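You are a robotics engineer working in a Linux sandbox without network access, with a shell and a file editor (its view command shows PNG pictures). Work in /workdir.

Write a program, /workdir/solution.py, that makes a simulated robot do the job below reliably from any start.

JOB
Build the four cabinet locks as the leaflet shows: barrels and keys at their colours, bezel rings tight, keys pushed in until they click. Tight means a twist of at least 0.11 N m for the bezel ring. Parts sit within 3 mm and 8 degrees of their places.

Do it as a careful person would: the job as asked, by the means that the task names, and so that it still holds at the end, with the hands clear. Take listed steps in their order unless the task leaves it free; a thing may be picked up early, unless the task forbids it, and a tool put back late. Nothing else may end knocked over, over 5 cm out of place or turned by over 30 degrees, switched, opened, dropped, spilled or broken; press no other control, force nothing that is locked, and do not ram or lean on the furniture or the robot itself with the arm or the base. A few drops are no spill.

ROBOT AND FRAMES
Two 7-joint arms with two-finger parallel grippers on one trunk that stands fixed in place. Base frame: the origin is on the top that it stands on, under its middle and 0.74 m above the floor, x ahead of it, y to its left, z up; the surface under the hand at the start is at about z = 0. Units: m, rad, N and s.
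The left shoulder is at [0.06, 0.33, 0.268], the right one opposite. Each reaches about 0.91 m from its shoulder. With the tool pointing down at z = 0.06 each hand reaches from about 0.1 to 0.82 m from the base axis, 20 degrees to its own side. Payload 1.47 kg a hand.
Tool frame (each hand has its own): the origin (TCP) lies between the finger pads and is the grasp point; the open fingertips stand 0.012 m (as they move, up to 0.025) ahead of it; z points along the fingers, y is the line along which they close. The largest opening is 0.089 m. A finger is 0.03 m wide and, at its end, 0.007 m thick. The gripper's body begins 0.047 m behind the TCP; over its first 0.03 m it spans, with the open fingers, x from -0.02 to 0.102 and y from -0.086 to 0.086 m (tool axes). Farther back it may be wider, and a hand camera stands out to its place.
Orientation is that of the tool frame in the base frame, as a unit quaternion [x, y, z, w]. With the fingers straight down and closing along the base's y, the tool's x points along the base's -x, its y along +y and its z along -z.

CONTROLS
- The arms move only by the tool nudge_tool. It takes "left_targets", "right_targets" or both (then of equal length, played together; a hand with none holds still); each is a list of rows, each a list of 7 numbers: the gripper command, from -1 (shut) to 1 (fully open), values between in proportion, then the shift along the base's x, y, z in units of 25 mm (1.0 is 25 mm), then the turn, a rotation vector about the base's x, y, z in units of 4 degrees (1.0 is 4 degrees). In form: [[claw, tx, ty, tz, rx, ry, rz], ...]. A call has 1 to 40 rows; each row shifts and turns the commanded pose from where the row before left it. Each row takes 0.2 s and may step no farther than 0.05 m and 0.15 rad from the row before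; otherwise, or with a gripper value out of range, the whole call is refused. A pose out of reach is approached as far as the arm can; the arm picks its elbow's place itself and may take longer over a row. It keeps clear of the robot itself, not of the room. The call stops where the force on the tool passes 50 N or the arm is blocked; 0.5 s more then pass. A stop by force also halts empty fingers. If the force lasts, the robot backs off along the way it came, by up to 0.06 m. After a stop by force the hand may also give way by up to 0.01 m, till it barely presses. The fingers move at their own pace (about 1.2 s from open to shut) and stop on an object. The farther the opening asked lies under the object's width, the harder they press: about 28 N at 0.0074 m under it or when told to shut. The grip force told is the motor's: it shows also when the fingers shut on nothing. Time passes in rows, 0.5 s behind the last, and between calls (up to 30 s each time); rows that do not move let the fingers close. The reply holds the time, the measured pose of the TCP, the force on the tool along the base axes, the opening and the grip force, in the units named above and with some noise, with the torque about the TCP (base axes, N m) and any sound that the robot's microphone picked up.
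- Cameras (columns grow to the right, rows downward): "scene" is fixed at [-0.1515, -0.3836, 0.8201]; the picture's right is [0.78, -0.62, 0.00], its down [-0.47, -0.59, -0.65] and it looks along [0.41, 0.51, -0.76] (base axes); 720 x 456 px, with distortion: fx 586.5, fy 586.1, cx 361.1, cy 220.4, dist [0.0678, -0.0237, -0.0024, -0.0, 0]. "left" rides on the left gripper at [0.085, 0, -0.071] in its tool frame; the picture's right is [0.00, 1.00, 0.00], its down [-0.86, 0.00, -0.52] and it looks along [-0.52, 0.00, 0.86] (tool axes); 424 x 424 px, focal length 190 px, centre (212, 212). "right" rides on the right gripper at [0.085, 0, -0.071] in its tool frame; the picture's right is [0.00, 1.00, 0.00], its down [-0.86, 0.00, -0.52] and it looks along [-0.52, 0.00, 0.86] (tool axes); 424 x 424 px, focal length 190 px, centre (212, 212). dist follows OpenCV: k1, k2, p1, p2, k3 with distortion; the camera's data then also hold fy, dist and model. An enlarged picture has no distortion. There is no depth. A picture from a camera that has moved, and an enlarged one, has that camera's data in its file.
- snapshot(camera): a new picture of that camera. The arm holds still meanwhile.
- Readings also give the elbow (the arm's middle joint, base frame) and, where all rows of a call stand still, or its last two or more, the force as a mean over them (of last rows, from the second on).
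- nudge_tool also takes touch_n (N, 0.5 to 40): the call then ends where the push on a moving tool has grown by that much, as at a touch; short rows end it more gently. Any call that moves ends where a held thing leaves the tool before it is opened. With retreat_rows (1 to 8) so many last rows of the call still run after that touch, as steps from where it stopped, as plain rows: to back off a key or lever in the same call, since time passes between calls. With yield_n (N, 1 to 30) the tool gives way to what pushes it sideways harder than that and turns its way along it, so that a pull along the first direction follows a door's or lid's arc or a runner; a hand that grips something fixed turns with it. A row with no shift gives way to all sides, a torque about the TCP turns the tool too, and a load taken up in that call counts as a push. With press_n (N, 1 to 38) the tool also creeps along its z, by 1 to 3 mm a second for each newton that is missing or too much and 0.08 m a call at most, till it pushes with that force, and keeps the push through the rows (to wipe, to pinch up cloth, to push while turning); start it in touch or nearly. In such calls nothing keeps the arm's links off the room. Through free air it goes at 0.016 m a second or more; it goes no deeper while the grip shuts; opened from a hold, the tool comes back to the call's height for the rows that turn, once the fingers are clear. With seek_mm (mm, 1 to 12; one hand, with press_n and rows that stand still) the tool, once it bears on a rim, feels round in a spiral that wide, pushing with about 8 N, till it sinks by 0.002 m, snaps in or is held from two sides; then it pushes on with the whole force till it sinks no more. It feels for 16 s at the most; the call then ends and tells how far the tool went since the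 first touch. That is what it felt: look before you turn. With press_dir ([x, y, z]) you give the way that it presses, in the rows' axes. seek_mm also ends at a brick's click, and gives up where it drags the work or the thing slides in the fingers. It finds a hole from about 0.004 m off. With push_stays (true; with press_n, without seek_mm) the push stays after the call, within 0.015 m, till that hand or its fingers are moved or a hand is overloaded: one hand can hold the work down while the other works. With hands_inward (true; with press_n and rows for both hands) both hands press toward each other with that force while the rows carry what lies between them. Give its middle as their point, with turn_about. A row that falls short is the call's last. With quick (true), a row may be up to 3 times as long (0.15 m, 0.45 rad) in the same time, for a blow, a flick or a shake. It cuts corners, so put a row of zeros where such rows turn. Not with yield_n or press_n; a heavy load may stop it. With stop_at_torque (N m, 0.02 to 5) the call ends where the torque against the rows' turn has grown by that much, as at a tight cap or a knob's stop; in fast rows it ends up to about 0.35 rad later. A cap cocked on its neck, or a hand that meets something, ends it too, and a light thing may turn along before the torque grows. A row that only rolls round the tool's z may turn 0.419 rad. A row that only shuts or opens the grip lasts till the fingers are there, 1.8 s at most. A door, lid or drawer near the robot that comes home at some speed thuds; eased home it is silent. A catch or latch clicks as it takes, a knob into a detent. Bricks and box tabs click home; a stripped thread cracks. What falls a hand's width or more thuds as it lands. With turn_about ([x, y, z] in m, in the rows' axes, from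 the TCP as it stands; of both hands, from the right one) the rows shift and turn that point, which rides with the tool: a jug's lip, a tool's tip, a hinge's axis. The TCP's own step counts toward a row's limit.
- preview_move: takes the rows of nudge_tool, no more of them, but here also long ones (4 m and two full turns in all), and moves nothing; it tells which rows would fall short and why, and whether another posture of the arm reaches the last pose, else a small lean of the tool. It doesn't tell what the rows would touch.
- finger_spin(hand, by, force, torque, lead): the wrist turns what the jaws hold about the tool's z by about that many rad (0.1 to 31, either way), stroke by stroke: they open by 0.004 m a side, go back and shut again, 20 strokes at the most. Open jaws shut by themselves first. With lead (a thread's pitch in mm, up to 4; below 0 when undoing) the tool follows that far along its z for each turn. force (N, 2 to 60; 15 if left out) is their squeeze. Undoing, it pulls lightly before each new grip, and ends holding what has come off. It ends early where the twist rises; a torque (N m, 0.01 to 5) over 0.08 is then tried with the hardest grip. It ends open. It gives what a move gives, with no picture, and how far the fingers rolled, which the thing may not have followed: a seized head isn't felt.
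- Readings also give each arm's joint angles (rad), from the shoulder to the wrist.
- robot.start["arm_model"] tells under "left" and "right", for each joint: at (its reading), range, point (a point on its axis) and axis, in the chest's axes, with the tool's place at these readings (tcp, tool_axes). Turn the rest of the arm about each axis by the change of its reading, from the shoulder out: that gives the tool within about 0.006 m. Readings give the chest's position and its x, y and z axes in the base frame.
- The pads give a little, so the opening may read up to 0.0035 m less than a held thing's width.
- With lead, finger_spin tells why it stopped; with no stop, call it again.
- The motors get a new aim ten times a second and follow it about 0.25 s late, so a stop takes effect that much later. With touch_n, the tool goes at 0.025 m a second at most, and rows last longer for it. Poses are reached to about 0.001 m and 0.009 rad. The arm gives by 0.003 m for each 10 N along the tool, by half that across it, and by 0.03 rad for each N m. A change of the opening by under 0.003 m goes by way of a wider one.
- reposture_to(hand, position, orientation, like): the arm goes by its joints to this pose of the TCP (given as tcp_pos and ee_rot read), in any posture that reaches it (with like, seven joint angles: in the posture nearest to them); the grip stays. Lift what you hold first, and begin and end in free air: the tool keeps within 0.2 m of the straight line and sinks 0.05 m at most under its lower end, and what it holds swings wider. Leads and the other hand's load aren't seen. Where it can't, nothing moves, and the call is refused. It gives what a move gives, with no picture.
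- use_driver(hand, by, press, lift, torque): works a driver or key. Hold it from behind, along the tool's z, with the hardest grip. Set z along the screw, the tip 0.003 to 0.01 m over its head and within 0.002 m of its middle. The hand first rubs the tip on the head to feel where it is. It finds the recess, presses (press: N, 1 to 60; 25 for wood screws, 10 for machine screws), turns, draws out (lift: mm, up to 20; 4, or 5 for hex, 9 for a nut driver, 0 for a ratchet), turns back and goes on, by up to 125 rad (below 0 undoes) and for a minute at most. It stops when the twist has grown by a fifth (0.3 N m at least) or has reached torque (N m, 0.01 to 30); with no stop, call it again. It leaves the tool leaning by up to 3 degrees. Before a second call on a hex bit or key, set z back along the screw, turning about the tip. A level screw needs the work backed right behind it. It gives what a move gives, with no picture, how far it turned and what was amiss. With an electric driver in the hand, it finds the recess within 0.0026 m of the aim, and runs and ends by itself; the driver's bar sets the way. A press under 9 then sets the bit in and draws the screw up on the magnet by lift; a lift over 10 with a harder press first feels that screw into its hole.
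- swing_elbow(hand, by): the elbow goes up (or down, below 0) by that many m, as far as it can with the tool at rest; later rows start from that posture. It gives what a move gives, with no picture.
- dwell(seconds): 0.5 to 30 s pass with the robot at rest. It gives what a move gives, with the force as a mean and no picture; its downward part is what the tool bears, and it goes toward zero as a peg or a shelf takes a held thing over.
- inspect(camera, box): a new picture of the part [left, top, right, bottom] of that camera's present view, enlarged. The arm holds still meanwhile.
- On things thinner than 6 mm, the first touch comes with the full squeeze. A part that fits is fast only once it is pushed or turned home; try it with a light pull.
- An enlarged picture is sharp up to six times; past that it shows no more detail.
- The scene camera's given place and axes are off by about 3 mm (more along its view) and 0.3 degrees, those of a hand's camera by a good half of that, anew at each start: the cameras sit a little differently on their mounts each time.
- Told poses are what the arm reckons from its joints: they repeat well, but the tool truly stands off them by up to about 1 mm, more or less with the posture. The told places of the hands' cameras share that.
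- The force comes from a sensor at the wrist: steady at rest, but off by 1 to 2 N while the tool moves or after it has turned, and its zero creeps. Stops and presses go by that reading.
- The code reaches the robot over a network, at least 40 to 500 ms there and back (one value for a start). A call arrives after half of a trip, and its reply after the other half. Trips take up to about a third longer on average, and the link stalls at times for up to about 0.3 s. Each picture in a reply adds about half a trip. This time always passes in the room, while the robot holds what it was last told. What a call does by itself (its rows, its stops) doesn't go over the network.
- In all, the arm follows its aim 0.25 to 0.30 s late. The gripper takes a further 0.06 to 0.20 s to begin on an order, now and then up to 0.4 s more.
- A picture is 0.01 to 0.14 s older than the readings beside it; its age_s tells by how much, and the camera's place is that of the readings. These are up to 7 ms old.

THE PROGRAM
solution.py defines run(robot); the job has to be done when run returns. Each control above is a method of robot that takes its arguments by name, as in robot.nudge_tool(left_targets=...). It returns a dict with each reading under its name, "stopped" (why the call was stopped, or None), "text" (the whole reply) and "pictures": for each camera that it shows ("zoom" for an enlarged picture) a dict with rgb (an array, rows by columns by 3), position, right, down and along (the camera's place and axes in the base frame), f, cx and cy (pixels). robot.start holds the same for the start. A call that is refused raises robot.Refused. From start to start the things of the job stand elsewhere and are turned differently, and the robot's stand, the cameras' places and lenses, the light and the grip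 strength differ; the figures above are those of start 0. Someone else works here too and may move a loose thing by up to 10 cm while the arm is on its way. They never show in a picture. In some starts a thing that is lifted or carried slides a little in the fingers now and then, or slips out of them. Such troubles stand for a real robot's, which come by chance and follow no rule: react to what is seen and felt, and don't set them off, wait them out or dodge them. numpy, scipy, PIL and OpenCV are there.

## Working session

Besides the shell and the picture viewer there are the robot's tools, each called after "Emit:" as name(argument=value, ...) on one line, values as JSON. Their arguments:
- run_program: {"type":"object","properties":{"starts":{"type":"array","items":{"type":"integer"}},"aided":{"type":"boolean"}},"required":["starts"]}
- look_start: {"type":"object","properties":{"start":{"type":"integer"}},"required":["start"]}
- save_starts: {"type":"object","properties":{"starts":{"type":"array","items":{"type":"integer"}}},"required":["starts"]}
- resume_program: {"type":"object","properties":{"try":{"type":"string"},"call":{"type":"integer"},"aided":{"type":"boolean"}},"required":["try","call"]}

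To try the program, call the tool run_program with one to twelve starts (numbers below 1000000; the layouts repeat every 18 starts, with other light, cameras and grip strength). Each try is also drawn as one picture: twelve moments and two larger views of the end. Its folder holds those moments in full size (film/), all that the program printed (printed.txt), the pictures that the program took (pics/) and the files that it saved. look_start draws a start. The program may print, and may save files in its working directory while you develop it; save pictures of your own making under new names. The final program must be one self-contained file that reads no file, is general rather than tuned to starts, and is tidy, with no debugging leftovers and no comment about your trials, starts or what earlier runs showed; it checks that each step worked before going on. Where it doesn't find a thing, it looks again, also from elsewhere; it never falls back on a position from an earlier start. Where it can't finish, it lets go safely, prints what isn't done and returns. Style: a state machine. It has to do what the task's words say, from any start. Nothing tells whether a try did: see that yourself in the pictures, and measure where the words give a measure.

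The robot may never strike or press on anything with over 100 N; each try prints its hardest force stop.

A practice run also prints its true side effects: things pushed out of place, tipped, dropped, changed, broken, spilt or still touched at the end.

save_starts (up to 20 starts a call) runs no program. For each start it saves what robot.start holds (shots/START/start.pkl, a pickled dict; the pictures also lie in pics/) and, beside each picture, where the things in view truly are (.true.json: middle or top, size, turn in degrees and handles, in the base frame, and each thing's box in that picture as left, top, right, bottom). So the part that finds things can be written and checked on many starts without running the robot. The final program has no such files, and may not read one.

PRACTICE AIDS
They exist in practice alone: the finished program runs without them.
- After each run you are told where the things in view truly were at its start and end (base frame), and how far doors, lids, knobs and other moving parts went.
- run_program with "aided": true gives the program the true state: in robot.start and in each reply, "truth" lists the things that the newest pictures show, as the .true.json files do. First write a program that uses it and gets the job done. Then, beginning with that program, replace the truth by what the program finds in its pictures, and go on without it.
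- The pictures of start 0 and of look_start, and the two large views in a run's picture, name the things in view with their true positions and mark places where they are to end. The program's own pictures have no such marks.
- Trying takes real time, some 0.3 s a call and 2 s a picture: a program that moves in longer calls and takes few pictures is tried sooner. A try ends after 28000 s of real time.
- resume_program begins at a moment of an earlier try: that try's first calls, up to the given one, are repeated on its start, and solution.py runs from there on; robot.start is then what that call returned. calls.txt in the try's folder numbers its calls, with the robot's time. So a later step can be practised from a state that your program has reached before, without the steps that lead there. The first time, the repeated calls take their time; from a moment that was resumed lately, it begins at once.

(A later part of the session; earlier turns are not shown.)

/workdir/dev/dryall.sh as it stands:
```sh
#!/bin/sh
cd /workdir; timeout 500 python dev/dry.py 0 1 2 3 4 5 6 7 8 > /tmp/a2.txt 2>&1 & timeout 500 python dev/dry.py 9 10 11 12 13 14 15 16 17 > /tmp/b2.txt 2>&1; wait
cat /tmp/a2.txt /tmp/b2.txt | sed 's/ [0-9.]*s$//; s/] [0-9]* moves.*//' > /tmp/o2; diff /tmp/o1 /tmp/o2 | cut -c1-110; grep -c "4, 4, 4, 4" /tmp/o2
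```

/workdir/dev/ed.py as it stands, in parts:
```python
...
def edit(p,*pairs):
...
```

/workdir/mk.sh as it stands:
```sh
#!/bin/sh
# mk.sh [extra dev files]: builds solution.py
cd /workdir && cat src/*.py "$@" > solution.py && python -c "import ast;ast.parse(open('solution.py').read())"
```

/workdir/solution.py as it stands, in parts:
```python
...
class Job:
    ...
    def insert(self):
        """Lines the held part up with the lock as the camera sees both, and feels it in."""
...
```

```bash
cd /workdir; python - <<'E'
import sys; sys.path.insert(0,'/workdir/dev'); from ed import edit
edit('85',("25 < slant < 70 or","25 < slant < 53 or"))
E
dev/dryall.sh | tail -1; grep -c aside /tmp/o2; grep MISHAP /tmp/o2; ./mk.sh; rm -rf /tmp/src_038; cp -r src /tmp/src_038; cp solution.py /tmp/solution_038.py; diff /tmp/solution_034.py solution.py; md5sum solution.py
```

```text
18
10
961c961,962
<         for between, (up, down) in itertools.product(([], [middle]), pairs):
---
>         detours = [], [middle], stop_over(hand.rest_pose, hand.rest, lifts[-1])
>         for between, (up, down) in itertools.product(detours, pairs):
1379,1380c1380,1381
<         for lean, roll in itertools.product((0.06, 0.13, 0.22), range(0, 360, 30)):
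<             way = unit(0.4 * Z + lean * inward)
---
>         for veer, lean, roll in itertools.product((0, -60, 60), (0.06, 0.13, 0.22), range(0, 360, 30)):
>             way = unit(0.4 * Z + lean * carry(turn(Z, veer), inward))
1382c1383
<             costs.append(15 * lean + 1.5 * (roll % 90 > 0))
---
>             costs.append(abs(veer) / 10 + 15 * lean + 1.5 * (roll % 90 > 0))
1695c1696
<     if part.kind is HOUSINGS and 25 < slant < 70 or part.kind is BARRELS and slant < 70:
---
>     if part.kind is HOUSINGS and 25 < slant < 53 or part.kind is BARRELS and slant < 70:
1945a1947
>             self.room.park(hand)
02f14d12dd585ee72b20a5b971cf45b4  solution.py
```

Emit:
run_program(starts=[162,164,166,169,170,171,172,174,176,177,188,195])

```text
start 162: the program ran to its end; ended at 1454 s after 857 calls; force stops 0; side effects: none; picture: runs/038_start162/film.png
truly, at the start (base frame, m): lock housing middle [0.098, 0.161, 0.018], turned 153.0 degrees; red barrel middle [0.432, -0.04, 0.017], turned 6.0 degrees; lock housing middle [0.128, 0.055, 0.018], turned -35.0 degrees; yellow barrel middle [0.267, -0.17, 0.025], turned -22.0 degrees; lock housing middle [0.302, 0.39, 0.018], turned 40.0 degrees; green barrel middle [0.475, 0.038, 0.017], turned -180.0 degrees; lock housing middle [0.466, 0.094, 0.018], turned 85.0 degrees; blue barrel middle [0.311, -0.059, 0.027], turned 39.0 degrees; bezel ring middle [0.216, 0.306, 0.015], turned -115.0 degrees; red key middle [0.299, -0.216, 0.033], turned -90.0 degrees; bezel ring middle [0.329, 0.27, 0.015], turned 171.0 degrees; yellow key middle [0.407, -0.216, 0.033], turned -90.0 degrees; bezel ring middle [0.352, 0.147, 0.012], turned -161.0 degrees; green key middle [0.245, -0.216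, 0.033], turned -90.0 degrees; bezel ring middle [0.396, 0.301, 0.015], turned 33.0 degrees; blue key middle [0.353, -0.216, 0.033], turned -90.0 degrees
truly, at the end (base frame, m): lock housing middle [0.296, 0.02, 0.028], turned 88.0 degrees; red barrel middle [0.296, 0.133, 0.032], turned 87.0 degrees; lock housing middle [0.296, 0.133, 0.028], turned -93.0 degrees; lock housing middle [0.296, -0.036, 0.028], turned -92.0 degrees; green barrel middle [0.296, 0.02, 0.032], turned 90.0 degrees; lock housing middle [0.296, 0.077, 0.028], turned 87.0 degrees; blue barrel middle [0.296, -0.036, 0.032], turned 90.0 degrees; bezel ring middle [0.296, 0.02, 0.045], turned -171.0 degrees; red key middle [0.296, 0.133, 0.049], turned -93.0 degrees; bezel ring middle [0.296, 0.077, 0.045], turned 136.0 degrees; yellow key middle [0.297, 0.077, 0.049], turned -92.0 degrees; bezel ring middle [0.296, 0.133, 0.045], turned 164.0 degrees; green key middle [0.297, 0.02, 0.049], turned -90.0 degrees; bezel ring middle [0.296, -0.036, 0.045], turned -6.0 degrees; blue key middle [0.297, -0.036, 0.049], turned -90.0 degrees; cabinet lock leaflet middle [0.61, 0.068, 0.133], turned -93.0 degrees

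start 164: the program ran to its end; ended at 1511 s after 807 calls; force stops 0; side effects: none; picture: runs/038_start164/film.png
truly, at the start (base frame, m): lock housing middle [0.357, 0.109, 0.018], turned -5.0 degrees; red barrel middle [0.336, -0.085, 0.017], turned 74.0 degrees; lock housing middle [0.153, 0.163, 0.018], turned 21.0 degrees; yellow barrel middle [0.21, -0.124, 0.025], turned 106.0 degrees; lock housing middle [0.328, 0.002, 0.013], turned 90.0 degrees; green barrel middle [0.384, -0.078, 0.017], turned -57.0 degrees; lock housing middle [0.127, -0.01, 0.018], turned 48.0 degrees; blue barrel middle [0.249, -0.157, 0.025], turned -90.0 degrees; bezel ring middle [0.065, 0.134, 0.007], turned 144.0 degrees; red key middle [0.249, -0.216, 0.033], turned -90.0 degrees; bezel ring middle [0.329, 0.248, 0.015], turned -40.0 degrees; yellow key middle [0.357, -0.216, 0.033], turned -90.0 degrees; bezel ring middle [0.272, 0.384, 0.007], turned 122.0 degrees; green key middle [0.195, -0.216, 0.033], turned -90.0 degrees; bezel ring middle [0.388, 0.306, 0.015], turned 160.0 degrees; blue key middle [0.303, -0.216, 0.033], turned -90.0 degrees
truly, at the end (base frame, m): lock housing middle [0.246, 0.077, 0.028], turned 87.0 degrees; red barrel middle [0.246, 0.133, 0.032], turned 91.0 degrees; lock housing middle [0.246, 0.133, 0.028], turned 86.0 degrees; lock housing middle [0.246, -0.036, 0.028], turned -92.0 degrees; green barrel middle [0.246, 0.019, 0.032], turned 88.0 degrees; lock housing middle [0.246, 0.02, 0.028], turned 86.0 degrees; blue barrel middle [0.246, -0.036, 0.032], turned -91.0 degrees; bezel ring middle [0.246, 0.077, 0.045], turned 169.0 degrees; red key middle [0.246, 0.133, 0.049], turned -90.0 degrees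; bezel ring middle [0.246, 0.133, 0.045], turned -68.0 degrees; yellow key middle [0.246, 0.077, 0.049], turned -87.0 degrees; bezel ring middle [0.246, -0.036, 0.045], turned 40.0 degrees; green key middle [0.247, 0.019, 0.049], turned -92.0 degrees; bezel ring middle [0.246, 0.02, 0.045], turned 139.0 degrees; blue key middle [0.245, -0.036, 0.049], turned -90.0 degrees; cabinet lock leaflet middle [0.562, 0.136, 0.133], turned -90.0 degrees

start 166: the program ran to its end; ended at 1468 s after 859 calls; force stops 0; side effects: none; picture: runs/038_start166/film.png
truly, at the start (base frame, m): lock housing middle [0.189, -0.053, 0.018], turned -32.0 degrees; red barrel middle [0.376, -0.108, 0.017], turned -1.0 degrees; lock housing middle [0.423, 0.122, 0.018], turned 125.0 degrees; yellow barrel middle [0.129, -0.086, 0.017], turned -110.0 degrees; lock housing middle [0.113, 0.147, 0.018], turned 145.0 degrees; green barrel middle [0.467, -0.23, 0.007], turned -74.0 degrees; lock housing middle [0.126, 0.045, 0.018], turned -96.0 degrees; blue barrel middle [0.336, -0.211, 0.025], turned 47.0 degrees; bezel ring middle [0.202, 0.212, 0.011], turned 93.0 degrees; red key middle [0.299, -0.266, 0.033], turned -90.0 degrees; bezel ring middle [0.309, 0.21, 0.015], turned -39.0 degrees; yellow key middle [0.407, -0.266, 0.033], turned -90.0 degrees; bezel ring middle [0.353, 0.263, 0.015], turned -90.0 degrees; green key middle [0.245, -0.266, 0.033], turned -90.0 degrees; bezel ring middle [0.373, 0.214, 0.015], turned 36.0 degrees; blue key middle [0.353, -0.266, 0.033], turned -90.0 degrees
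truly, at the end (base frame, m): red barrel middle [0.296, 0.082, 0.032], turned 87.0 degrees; lock housing middle [0.296, 0.026, 0.028], turned 87.0 degrees; lock housing middle [0.296, -0.086, 0.028], turned -92.0 degrees; green barrel middle [0.296, -0.03, 0.032], turned 87.0 degrees; lock housing middle [0.296, -0.03, 0.028], turned -94.0 degrees; blue barrel middle [0.296, -0.086, 0.032], turned 87.0 degrees; bezel ring middle [0.296, -0.03, 0.045], turned -16.0 degrees; red key middle [0.297, 0.082, 0.049], turned -93.0 degrees; bezel ring middle [0.296, 0.083, 0.045], turned -61.0 degrees; yellow key middle [0.296, 0.026, 0.049], turned -90.0 degrees; bezel ring middle [0.296, -0.086, 0.045], turned -140.0 degrees; green key middle [0.297, -0.03, 0.049], turned -93.0 degrees; bezel ring middle [0.296, 0.026, 0.045], turned 8.0 degrees; blue key middle [0.297, -0.086, 0.049], turned -92.0 degrees; cabinet lock leaflet middle [0.592, -0.077, 0.133], turned -82.0 degrees

start 169: the program ran to its end; ended at 1270 s after 768 calls; force stops 0; side effects: none; picture: runs/038_start169/film.png
truly, at the start (base frame, m): lock housing middle [0.448, -0.049, 0.018], turned -100.0 degrees; red barrel middle [0.32, -0.223, 0.027], turned -154.0 degrees; yellow barrel middle [0.245, -0.331, 0.025], turned -150.0 degrees; lock housing middle [0.485, 0.169, 0.018], turned -128.0 degrees; green barrel middle [0.456, -0.311, 0.017], turned -171.0 degrees; lock housing middle [0.296, -0.102, 0.028], turned 51.0 degrees; blue barrel middle [0.368, -0.202, 0.017], turned 80.0 degrees; bezel ring middle [0.209, 0.198, 0.011], turned -4.0 degrees; red key middle [0.299, -0.366, 0.033], turned -90.0 degrees; bezel ring middle [0.269, 0.166, 0.015], turned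 97.0 degrees; yellow key middle [0.407, -0.366, 0.033], turned -90.0 degrees; bezel ring middle [0.38, -0.003, 0.007], turned 89.0 degrees; green key middle [0.245, -0.366, 0.033], turned -90.0 degrees; bezel ring middle [0.45, 0.014, 0.007], turned 101.0 degrees; blue key middle [0.353, -0.366, 0.033], turned -90.0 degrees; cabinet lock leaflet middle [0.593, -0.116, 0.133], turned -93.0 degrees
truly, at the end (base frame, m): lock housing middle [0.296, -0.074, 0.028], turned -93.0 degrees; red barrel middle [0.296, -0.018, 0.032], turned 90.0 degrees; lock housing middle [0.296, -0.13, 0.028], turned -94.0 degrees; yellow barrel middle [0.296, -0.074, 0.032], turned 86.0 degrees; lock housing middle [0.296, -0.186, 0.028], turned -94.0 degrees; green barrel middle [0.296, -0.13, 0.032], turned 88.0 degrees; lock housing middle [0.296, -0.018, 0.028], turned 86.0 degrees; blue barrel middle [0.296, -0.186, 0.032], turned 90.0 degrees; bezel ring middle [0.296, -0.186, 0.045], turned 63.0 degrees; red key middle [0.296, -0.018, 0.049], turned -90.0 degrees; bezel ring middle [0.296, -0.13, 0.045], turned 71.0 degrees; yellow key middle [0.297, -0.074, 0.049], turned -93.0 degrees; bezel ring middle [0.296, -0.018, 0.045], turned 96.0 degrees; green key middle [0.297, -0.13, 0.049], turned -93.0 degrees; bezel ring middle [0.296, -0.074, 0.045], turned 71.0 degrees; blue key middle [0.297, -0.186, 0.049], turned -90.0 degrees

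start 170: the program ran to its end; ended at 1403 s after 800 calls; force stops 0; side effects: none; picture: runs/038_start170/film.png
truly, at the start (base frame, m): lock housing middle [0.367, 0.103, 0.018], turned 99.0 degrees; red barrel middle [0.293, -0.142, 0.025], turned 86.0 degrees; lock housing middle [0.148, 0.159, 0.018], turned -90.0 degrees; yellow barrel middle [0.098, 0.046, 0.017], turned -134.0 degrees; lock housing middle [0.193, -0.087, 0.018], turned -86.0 degrees; green barrel middle [0.332, -0.16, 0.025], turned -152.0 degrees; lock housing middle [0.304, -0.028, 0.018], turned -109.0 degrees; blue barrel middle [0.228, -0.178, 0.025], turned 157.0 degrees; bezel ring middle [0.139, 0.388, 0.007], turned -115.0 degrees; red key middle [0.249, -0.216, 0.033], turned -90.0 degrees; bezel ring middle [0.226, 0.237, 0.015], turned 117.0 degrees; yellow key middle [0.357, -0.216, 0.033], turned -90.0 degrees; bezel ring middle [0.254, 0.296, 0.015], turned 56.0 degrees; green key middle [0.195, -0.216, 0.033], turned -90.0 degrees; bezel ring middle [0.383, 0.221, 0.012], turned -29.0 degrees; blue key middle [0.303, -0.216, 0.033], turned -90.0 degrees
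truly, at the end (base frame, m): lock housing middle [0.246, -0.036, 0.028], turned 87.0 degrees; lock housing middle [0.246, 0.02, 0.028], turned -94.0 degrees; yellow barrel middle [0.246, 0.076, 0.032], turned -89.0 degrees; lock housing middle [0.246, 0.076, 0.028], turned -92.0 degrees; green barrel middle [0.246, 0.019, 0.032], turned -90.0 degrees; lock housing middle [0.246, 0.132, 0.028], turned -93.0 degrees; blue barrel middle [0.246, -0.036, 0.032], turned 90.0 degrees; bezel ring middle [0.246, -0.036, 0.045], turned 109.0 degrees; red key middle [0.247, 0.131, 0.049], turned -90.0 degrees; bezel ring middle [0.246, 0.132, 0.045], turned 101.0 degrees; yellow key middle [0.246, 0.076, 0.049], turned -90.0 degrees; bezel ring middle [0.246, 0.02, 0.045], turned 5.0 degrees; green key middle [0.246, 0.019, 0.049], turned -90.0 degrees; bezel ring middle [0.246, 0.076, 0.045], turned -54.0 degrees; blue key middle [0.246, -0.036, 0.049], turned -90.0 degrees; cabinet lock leaflet middle [0.568, 0.104, 0.133], turned -92.0 degrees

start 171: the program ran to its end; ended at 1428 s after 750 calls; force stops 0; side effects: none; picture: runs/038_start171/film.png
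truly, at the start (base frame, m): lock housing middle [0.538, 0.144, 0.018], turned 154.0 degrees; red barrel middle [0.353, -0.257, 0.025], turned -90.0 degrees; lock housing middle [0.263, 0.09, 0.015], turned -136.0 degrees; yellow barrel middle [0.19, -0.09, 0.017], turned -21.0 degrees; lock housing middle [0.206, 0.053, 0.018], turned 175.0 degrees; green barrel middle [0.368, -0.202, 0.017], turned -179.0 degrees; lock housing middle [0.148, 0.044, 0.018], turned 150.0 degrees; blue barrel middle [0.196, -0.124, 0.017], turned -102.0 degrees; bezel ring middle [0.157, 0.225, 0.007], turned 50.0 degrees; red key middle [0.299, -0.316, 0.033], turned -90.0 degrees; bezel ring middle [0.264, 0.315, 0.007], turned -24.0 degrees; yellow key middle [0.407, -0.316, 0.033], turned -90.0 degrees; bezel ring middle [0.274, 0.191, 0.015], turned -140.0 degrees; green key middle [0.245, -0.316, 0.033], turned -90.0 degrees; bezel ring middle [0.339, 0.301, 0.007], turned 94.0 degrees; blue key middle [0.353, -0.316, 0.033], turned -90.0 degrees
truly, at the end (base frame, m): lock housing middle [0.296, -0.136, 0.028], turned 86.0 degrees; red barrel middle [0.296, 0.032, 0.032], turned -94.0 degrees; lock housing middle [0.296, -0.024, 0.028], turned 87.0 degrees; yellow barrel middle [0.296, -0.024, 0.032], turned -91.0 degrees; lock housing middle [0.296, 0.032, 0.028], turned -94.0 degrees; green barrel middle [0.296, -0.081, 0.032], turned -93.0 degrees; lock housing middle [0.296, -0.08, 0.028], turned 87.0 degrees; blue barrel middle [0.296, -0.135, 0.032], turned -89.0 degrees; bezel ring middle [0.296, -0.024, 0.045], turned 30.0 degrees; red key middle [0.296, 0.032, 0.049], turned -93.0 degrees; bezel ring middle [0.296, -0.136, 0.045], turned -88.0 degrees;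 yellow key middle [0.297, -0.024, 0.05], turned -92.0 degrees; bezel ring middle [0.296, 0.032, 0.045], turned -172.0 degrees; green key middle [0.297, -0.081, 0.049], turned -93.0 degrees; bezel ring middle [0.296, -0.08, 0.045], turned 28.0 degrees; blue key middle [0.297, -0.135, 0.049], turned -90.0 degrees

start 172: the program ran to its end; ended at 1581 s after 885 calls; force stops 0; side effects: none; picture: runs/038_start172/film.png
truly, at the start (base frame, m): lock housing middle [0.254, -0.109, 0.028], turned 104.0 degrees; red barrel middle [0.353, -0.257, 0.025], turned -90.0 degrees; lock housing middle [0.224, 0.082, 0.018], turned 45.0 degrees; yellow barrel middle [0.173, -0.071, 0.017], turned 103.0 degrees; lock housing middle [0.125, 0.244, 0.018], turned -117.0 degrees; green barrel middle [0.559, -0.254, 0.017], turned -155.0 degrees; lock housing middle [0.431, -0.159, 0.018], turned -21.0 degrees; blue barrel middle [0.386, -0.166, 0.017], turned -101.0 degrees; bezel ring middle [0.217, 0.164, 0.015], turned -4.0 degrees; red key middle [0.299, -0.316, 0.033], turned -90.0 degrees; bezel ring middle [0.18, 0.255, 0.007], turned 161.0 degrees; yellow key middle [0.407, -0.316, 0.033], turned -90.0 degrees; bezel ring middle [0.275, 0.2, 0.015], turned -105.0 degrees; green key middle [0.245, -0.316, 0.033], turned -90.0 degrees; bezel ring middle [0.289, 0.304, 0.007], turned 121.0 degrees; blue key middle [0.353, -0.316, 0.033], turned -90.0 degrees
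truly, at the end (base frame, m): lock housing middle [0.296, 0.032, 0.028], turned 89.0 degrees; lock housing middle [0.296, -0.024, 0.028], turned -93.0 degrees; lock housing middle [0.296, -0.135, 0.028], turned -93.0 degrees; lock housing middle [0.296, -0.08, 0.028], turned -94.0 degrees; blue barrel middle [0.296, -0.135, 0.032], turned -91.0 degrees; bezel ring middle [0.296, 0.032, 0.045], turned -15.0 degrees; red key middle [0.297, 0.032, 0.049], turned -90.0 degrees; bezel ring middle [0.296, -0.08, 0.045], turned 131.0 degrees; yellow key middle [0.297, -0.024, 0.049], turned -94.0 degrees; bezel ring middle [0.296, -0.024, 0.045], turned -118.0 degrees; green key middle [0.297, -0.08, 0.049], turned -90.0 degrees; bezel ring middle [0.296, -0.135, 0.045], turned 59.0 degrees; blue key middle [0.296, -0.135, 0.049], turned -90.0 degrees; cabinet lock leaflet middle [0.591, 0.002, 0.133], turned -96.0 degrees

start 174: the program ran to its end; ended at 1679 s after 902 calls; force stops 0; side effects: none; picture: runs/038_start174/film.png
truly, at the start (base frame, m): lock housing middle [0.354, 0.036, 0.018], turned 55.0 degrees; red barrel middle [0.336, -0.214, 0.025], turned -134.0 degrees; lock housing middle [0.078, 0.015, 0.018], turned 111.0 degrees; yellow barrel middle [0.219, -0.121, 0.017], turned 106.0 degrees; lock housing middle [0.078, 0.217, 0.018], turned -147.0 degrees; green barrel middle [0.373, -0.203, 0.025], turned -14.0 degrees; lock housing middle [0.153, -0.034, 0.018], turned -42.0 degrees; blue barrel middle [0.318, -0.152, 0.007], turned 0.0 degrees; bezel ring middle [0.14, 0.1, 0.007], turned -26.0 degrees; red key middle [0.299, -0.266, 0.033], turned -90.0 degrees; bezel ring middle [0.395, 0.246, 0.015], turned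 116.0 degrees; yellow key middle [0.407, -0.266, 0.033], turned -90.0 degrees; bezel ring middle [0.422, 0.103, 0.007], turned 134.0 degrees; green key middle [0.245, -0.266, 0.033], turned -90.0 degrees; bezel ring middle [0.416, 0.186, 0.015], turned 14.0 degrees; blue key middle [0.353, -0.266, 0.033], turned -90.0 degrees
truly, at the end (base frame, m): lock housing middle [0.296, 0.081, 0.028], turned 86.0 degrees; lock housing middle [0.296, -0.085, 0.028], turned 86.0 degrees; green barrel middle [0.296, -0.031, 0.032], turned -90.0 degrees; blue barrel middle [0.296, -0.085, 0.032], turned -90.0 degrees; bezel ring middle [0.296, 0.026, 0.045], turned -55.0 degrees; red key middle [0.297, 0.081, 0.049], turned -92.0 degrees; bezel ring middle [0.296, -0.085, 0.045], turned 73.0 degrees; yellow key middle [0.297, 0.026, 0.049], turned -94.0 degrees; bezel ring middle [0.296, 0.081, 0.045], turned 134.0 degrees; green key middle [0.297, -0.031, 0.049], turned -90.0 degrees; bezel ring middle [0.296, -0.03, 0.045], turned -12.0 degrees; blue key middle [0.297, -0.085, 0.049], turned -90.0 degrees; cabinet lock leaflet middle [0.606, -0.002, 0.133], turned -91.0 degrees

start 176: the program ran to its end; ended at 1703 s after 792 calls; force stops 0; side effects: none; picture: runs/038_start176/film.png
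truly, at the start (base frame, m): lock housing middle [0.445, -0.119, 0.018], turned 100.0 degrees; red barrel middle [0.384, -0.176, 0.017], turned -2.0 degrees; lock housing middle [0.254, -0.165, 0.028], turned 113.0 degrees; yellow barrel middle [0.226, -0.232, 0.017], turned 115.0 degrees; lock housing middle [0.308, 0.117, 0.026], turned 58.0 degrees; green barrel middle [0.472, -0.365, 0.017], turned 91.0 degrees; lock housing middle [0.394, 0.157, 0.026], turned 133.0 degrees; blue barrel middle [0.175, -0.239, 0.017], turned -104.0 degrees; bezel ring middle [0.152, 0.064, 0.007], turned 6.0 degrees; red key middle [0.299, -0.366, 0.033], turned -90.0 degrees; bezel ring middle [0.164, 0.231, 0.007], turned 11.0 degrees; yellow key middle [0.407, -0.366, 0.033], turned -90.0 degrees; bezel ring middle [0.267, 0.284, 0.007], turned -130.0 degrees; green key middle [0.245, -0.366, 0.033], turned -90.0 degrees; bezel ring middle [0.45, 0.203, 0.011], turned 95.0 degrees; blue key middle [0.353, -0.366, 0.033], turned -90.0 degrees
truly, at the end (base frame, m): lock housing middle [0.296, -0.129, 0.028], turned 87.0 degrees; red barrel middle [0.296, -0.018, 0.032], turned -90.0 degrees; lock housing middle [0.296, -0.018, 0.028], turned 86.0 degrees; yellow barrel middle [0.296, -0.074, 0.032], turned 86.0 degrees; lock housing middle [0.296, -0.074, 0.028], turned 88.0 degrees; green barrel middle [0.296, -0.129, 0.032], turned 86.0 degrees; lock housing middle [0.296, -0.185, 0.028], turned 87.0 degrees; blue barrel middle [0.296, -0.185, 0.032], turned -91.0 degrees; bezel ring middle [0.296, -0.018, 0.045], turned -38.0 degrees; red key middle [0.297, -0.018, 0.049], turned -90.0 degrees; bezel ring middle [0.296, -0.129, 0.045], turned -27.0 degrees; yellow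 key middle [0.297, -0.074, 0.049], turned -93.0 degrees; bezel ring middle [0.296, -0.185, 0.045], turned 174.0 degrees; green key middle [0.296, -0.129, 0.049], turned -92.0 degrees; bezel ring middle [0.296, -0.074, 0.045], turned 55.0 degrees; blue key middle [0.297, -0.185, 0.049], turned -90.0 degrees

start 177: the program ran to its end; ended at 1381 s after 855 calls; force stops 0; side effects: none; picture: runs/038_start177/film.png
truly, at the start (base frame, m): lock housing middle [0.341, 0.12, 0.018], turned 43.0 degrees; red barrel middle [0.353, -0.104, 0.017], turned -171.0 degrees; lock housing middle [0.308, 0.371, 0.018], turned 176.0 degrees; lock housing middle [0.021, 0.224, 0.018], turned -111.0 degrees; green barrel middle [0.405, -0.161, 0.017], turned 164.0 degrees; lock housing middle [0.351, 0.059, 0.018], turned 67.0 degrees; blue barrel middle [0.271, -0.211, 0.025], turned -63.0 degrees; bezel ring middle [0.148, 0.183, 0.011], turned -63.0 degrees; red key middle [0.249, -0.266, 0.033], turned -90.0 degrees; bezel ring middle [0.211, 0.207, 0.015], turned 67.0 degrees; yellow key middle [0.357, -0.266, 0.033], turned -90.0 degrees; bezel ring middle [0.43, 0.302, 0.007], turned -22.0 degrees; green key middle [0.195, -0.266, 0.033], turned -90.0 degrees; bezel ring middle [0.375, 0.304, 0.012], turned -20.0 degrees; blue key middle [0.303, -0.266, 0.033], turned -90.0 degrees; cabinet lock leaflet middle [0.575, -0.017, 0.133], turned -91.0 degrees
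truly, at the end (base frame, m): lock housing middle [0.246, 0.082, 0.028], turned -92.0 degrees; red barrel middle [0.246, 0.081, 0.032], turned 89.0 degrees; lock housing middle [0.246, -0.086, 0.028], turned 89.0 degrees; lock housing middle [0.246, -0.029, 0.028], turned -94.0 degrees; green barrel middle [0.246, -0.029, 0.032], turned -89.0 degrees; lock housing middle [0.246, 0.027, 0.028], turned 86.0 degrees; blue barrel middle [0.246, -0.086, 0.032], turned -91.0 degrees; bezel ring middle [0.246, 0.027, 0.045], turned 174.0 degrees; red key middle [0.247, 0.081, 0.049], turned -90.0 degrees; bezel ring middle [0.246, 0.082, 0.045], turned 41.0 degrees; yellow key middle [0.247, 0.027, 0.049], turned -90.0 degrees; bezel ring middle [0.246, -0.086, 0.045], turned -87.0 degrees; green key middle [0.247, -0.029, 0.049], turned -90.0 degrees; bezel ring middle [0.246, -0.029, 0.045], turned -113.0 degrees; blue key middle [0.246, -0.086, 0.049], turned -91.0 degrees; cabinet lock leaflet middle [0.575, -0.017, 0.133], turned -91.0 degrees

start 188: the program ran to its end; ended at 1445 s after 795 calls; force stops 0; side effects: none; picture: runs/038_start188/film.png
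truly, at the start (base frame, m): lock housing middle [0.367, 0.103, 0.018], turned 99.0 degrees; red barrel middle [0.293, -0.142, 0.025], turned 86.0 degrees; lock housing middle [0.148, 0.159, 0.018], turned -90.0 degrees; yellow barrel middle [0.098, 0.046, 0.017], turned -134.0 degrees; lock housing middle [0.193, -0.087, 0.018], turned -86.0 degrees; green barrel middle [0.332, -0.16, 0.025], turned -152.0 degrees; lock housing middle [0.304, -0.028, 0.018], turned -109.0 degrees; blue barrel middle [0.228, -0.178, 0.025], turned 157.0 degrees; bezel ring middle [0.139, 0.388, 0.007], turned -115.0 degrees; red key middle [0.249, -0.216, 0.033], turned -90.0 degrees; bezel ring middle [0.226, 0.237, 0.015], turned 117.0 degrees; yellow key middle [0.357, -0.216, 0.033], turned -90.0 degrees; bezel ring middle [0.254, 0.296, 0.015], turned 56.0 degrees; green key middle [0.195, -0.216, 0.033], turned -90.0 degrees; bezel ring middle [0.383, 0.221, 0.012], turned -29.0 degrees; blue key middle [0.303, -0.216, 0.033], turned -90.0 degrees
truly, at the end (base frame, m): lock housing middle [0.246, -0.036, 0.028], turned 86.0 degrees; lock housing middle [0.246, 0.02, 0.028], turned -92.0 degrees; lock housing middle [0.246, 0.076, 0.028], turned -93.0 degrees; green barrel middle [0.246, 0.02, 0.032], turned -91.0 degrees; lock housing middle [0.246, 0.132, 0.028], turned -94.0 degrees; blue barrel middle [0.246, -0.036, 0.032], turned 90.0 degrees; bezel ring middle [0.246, -0.036, 0.045], turned 168.0 degrees; red key middle [0.247, 0.132, 0.049], turned -90.0 degrees; bezel ring middle [0.246, 0.132, 0.045], turned 106.0 degrees; yellow key middle [0.247, 0.076, 0.049], turned -90.0 degrees; bezel ring middle [0.246, 0.02, 0.045], turned 5.0 degrees; green key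 middle [0.247, 0.02, 0.049], turned -90.0 degrees; bezel ring middle [0.246, 0.076, 0.045], turned 9.0 degrees; blue key middle [0.247, -0.036, 0.049], turned -90.0 degrees; cabinet lock leaflet middle [0.568, 0.104, 0.133], turned -92.0 degrees

start 195: the program ran to its end; ended at 1528 s after 850 calls; force stops 0; side effects: none; picture: runs/038_start195/film.png
truly, at the start (base frame, m): lock housing middle [0.341, 0.12, 0.018], turned 43.0 degrees; red barrel middle [0.353, -0.104, 0.017], turned -171.0 degrees; lock housing middle [0.308, 0.371, 0.018], turned 176.0 degrees; yellow barrel middle [0.083, -0.217, 0.017], turned 42.0 degrees; lock housing middle [0.021, 0.224, 0.018], turned -111.0 degrees; green barrel middle [0.405, -0.162, 0.017], turned 164.0 degrees; lock housing middle [0.351, 0.059, 0.018], turned 67.0 degrees; blue barrel middle [0.271, -0.211, 0.025], turned -63.0 degrees; bezel ring middle [0.148, 0.183, 0.011], turned -63.0 degrees; red key middle [0.249, -0.266, 0.033], turned -90.0 degrees; bezel ring middle [0.211, 0.207, 0.015], turned 67.0 degrees; yellow key middle [0.357, -0.266, 0.033], turned -90.0 degrees; bezel ring middle [0.43, 0.301, 0.007], turned -22.0 degrees; green key middle [0.195, -0.266, 0.033], turned -90.0 degrees; bezel ring middle [0.375, 0.304, 0.012], turned -20.0 degrees; blue key middle [0.303, -0.266, 0.033], turned -90.0 degrees
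truly, at the end (base frame, m): lock housing middle [0.246, 0.081, 0.028], turned -94.0 degrees; red barrel middle [0.246, 0.082, 0.032], turned 90.0 degrees; lock housing middle [0.246, -0.086, 0.028], turned 86.0 degrees; lock housing middle [0.246, -0.03, 0.028], turned -93.0 degrees; green barrel middle [0.246, -0.03, 0.032], turned -94.0 degrees; lock housing middle [0.246, 0.027, 0.028], turned 86.0 degrees; blue barrel middle [0.246, -0.086, 0.032], turned -92.0 degrees; bezel ring middle [0.246, 0.027, 0.045], turned 172.0 degrees; red key middle [0.247, 0.082, 0.049], turned -90.0 degrees; bezel ring middle [0.246, 0.081, 0.045], turned 1.0 degrees; yellow key middle [0.246, 0.027, 0.049], turned -93.0 degrees; bezel ring middle [0.246, -0.086, 0.045], turned -103.0 degrees; green key middle [0.246, -0.03, 0.049], turned -93.0 degrees; bezel ring middle [0.246, -0.03, 0.045], turned -101.0 degrees; blue key middle [0.246, -0.086, 0.049], turned -92.0 degrees; cabinet lock leaflet middle [0.575, -0.017, 0.133], turned -91.0 degrees
```

```bash
cd /workdir; md5sum solution.py; wc -l solution.py; ls runs | tail -14; ls runs/038_start174; grep -n -i -E "open\(|truth|pickle|imread|np\.load" solution.py | head; for d in runs/038_*; do echo "== $d"; tail -3 $d/printed.txt; wc -l < $d/calls.txt; done
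```

```text
02f14d12dd585ee72b20a5b971cf45b4  solution.py
2244 solution.py
037_start15
037_start26
038_start162
038_start164
038_start166
038_start169
038_start170
038_start171
038_start172
038_start174
038_start176
038_start177
038_start188
038_start195
calls.txt
film
film.png
pics
printed.txt
solution.py
== runs/038_start162
857
== runs/038_start164
807
== runs/038_start166
856
== runs/038_start169
768
== runs/038_start170
800
== runs/038_start171
748
== runs/038_start172
885
== runs/038_start174
899
== runs/038_start176
792
== runs/038_start177
853
== runs/038_start188
795
== runs/038_start195
848
```

View /workdir/runs/038_start174/film.png

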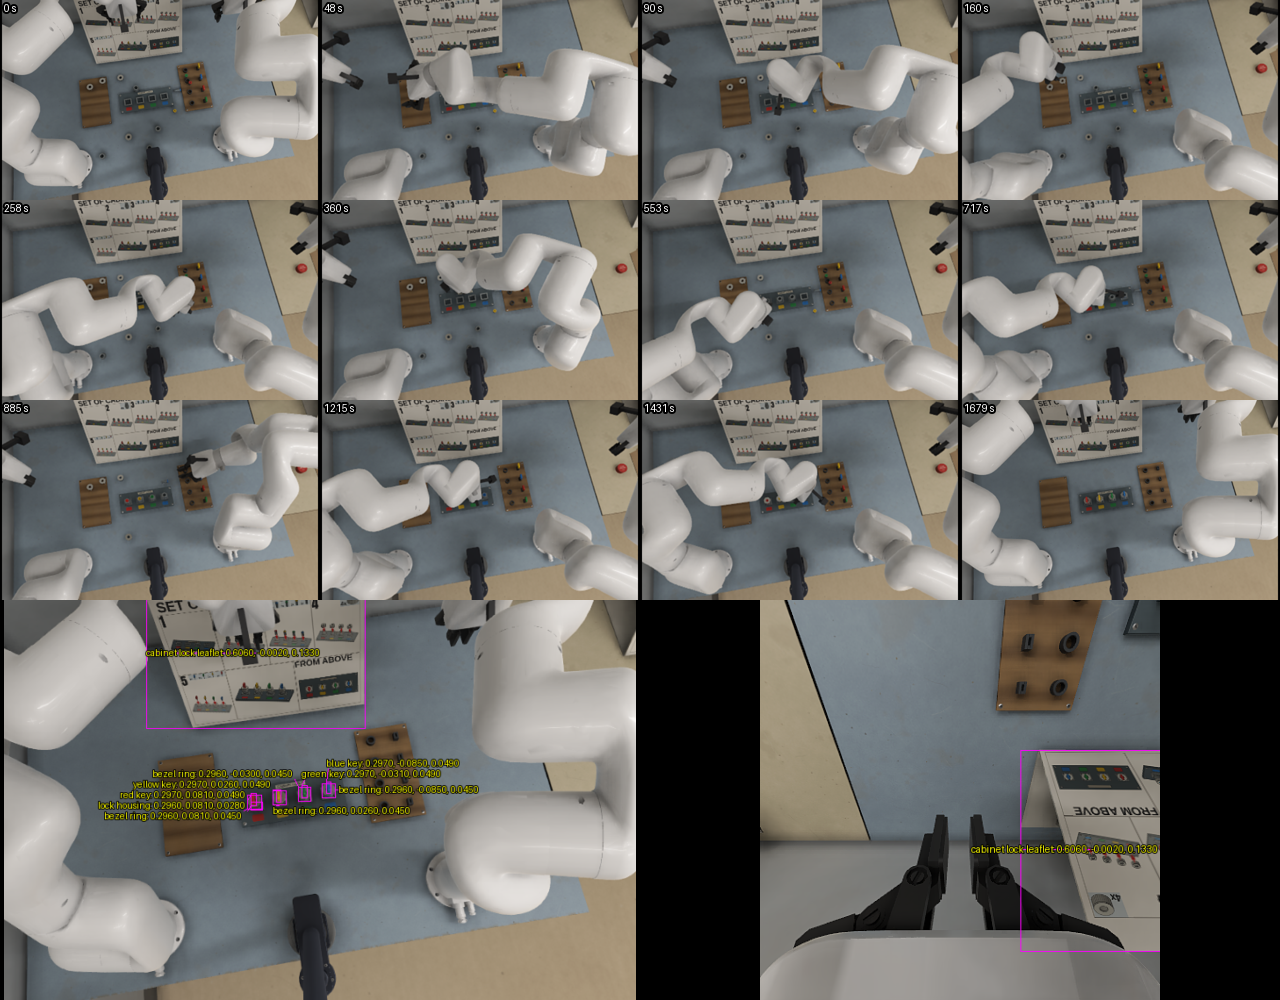

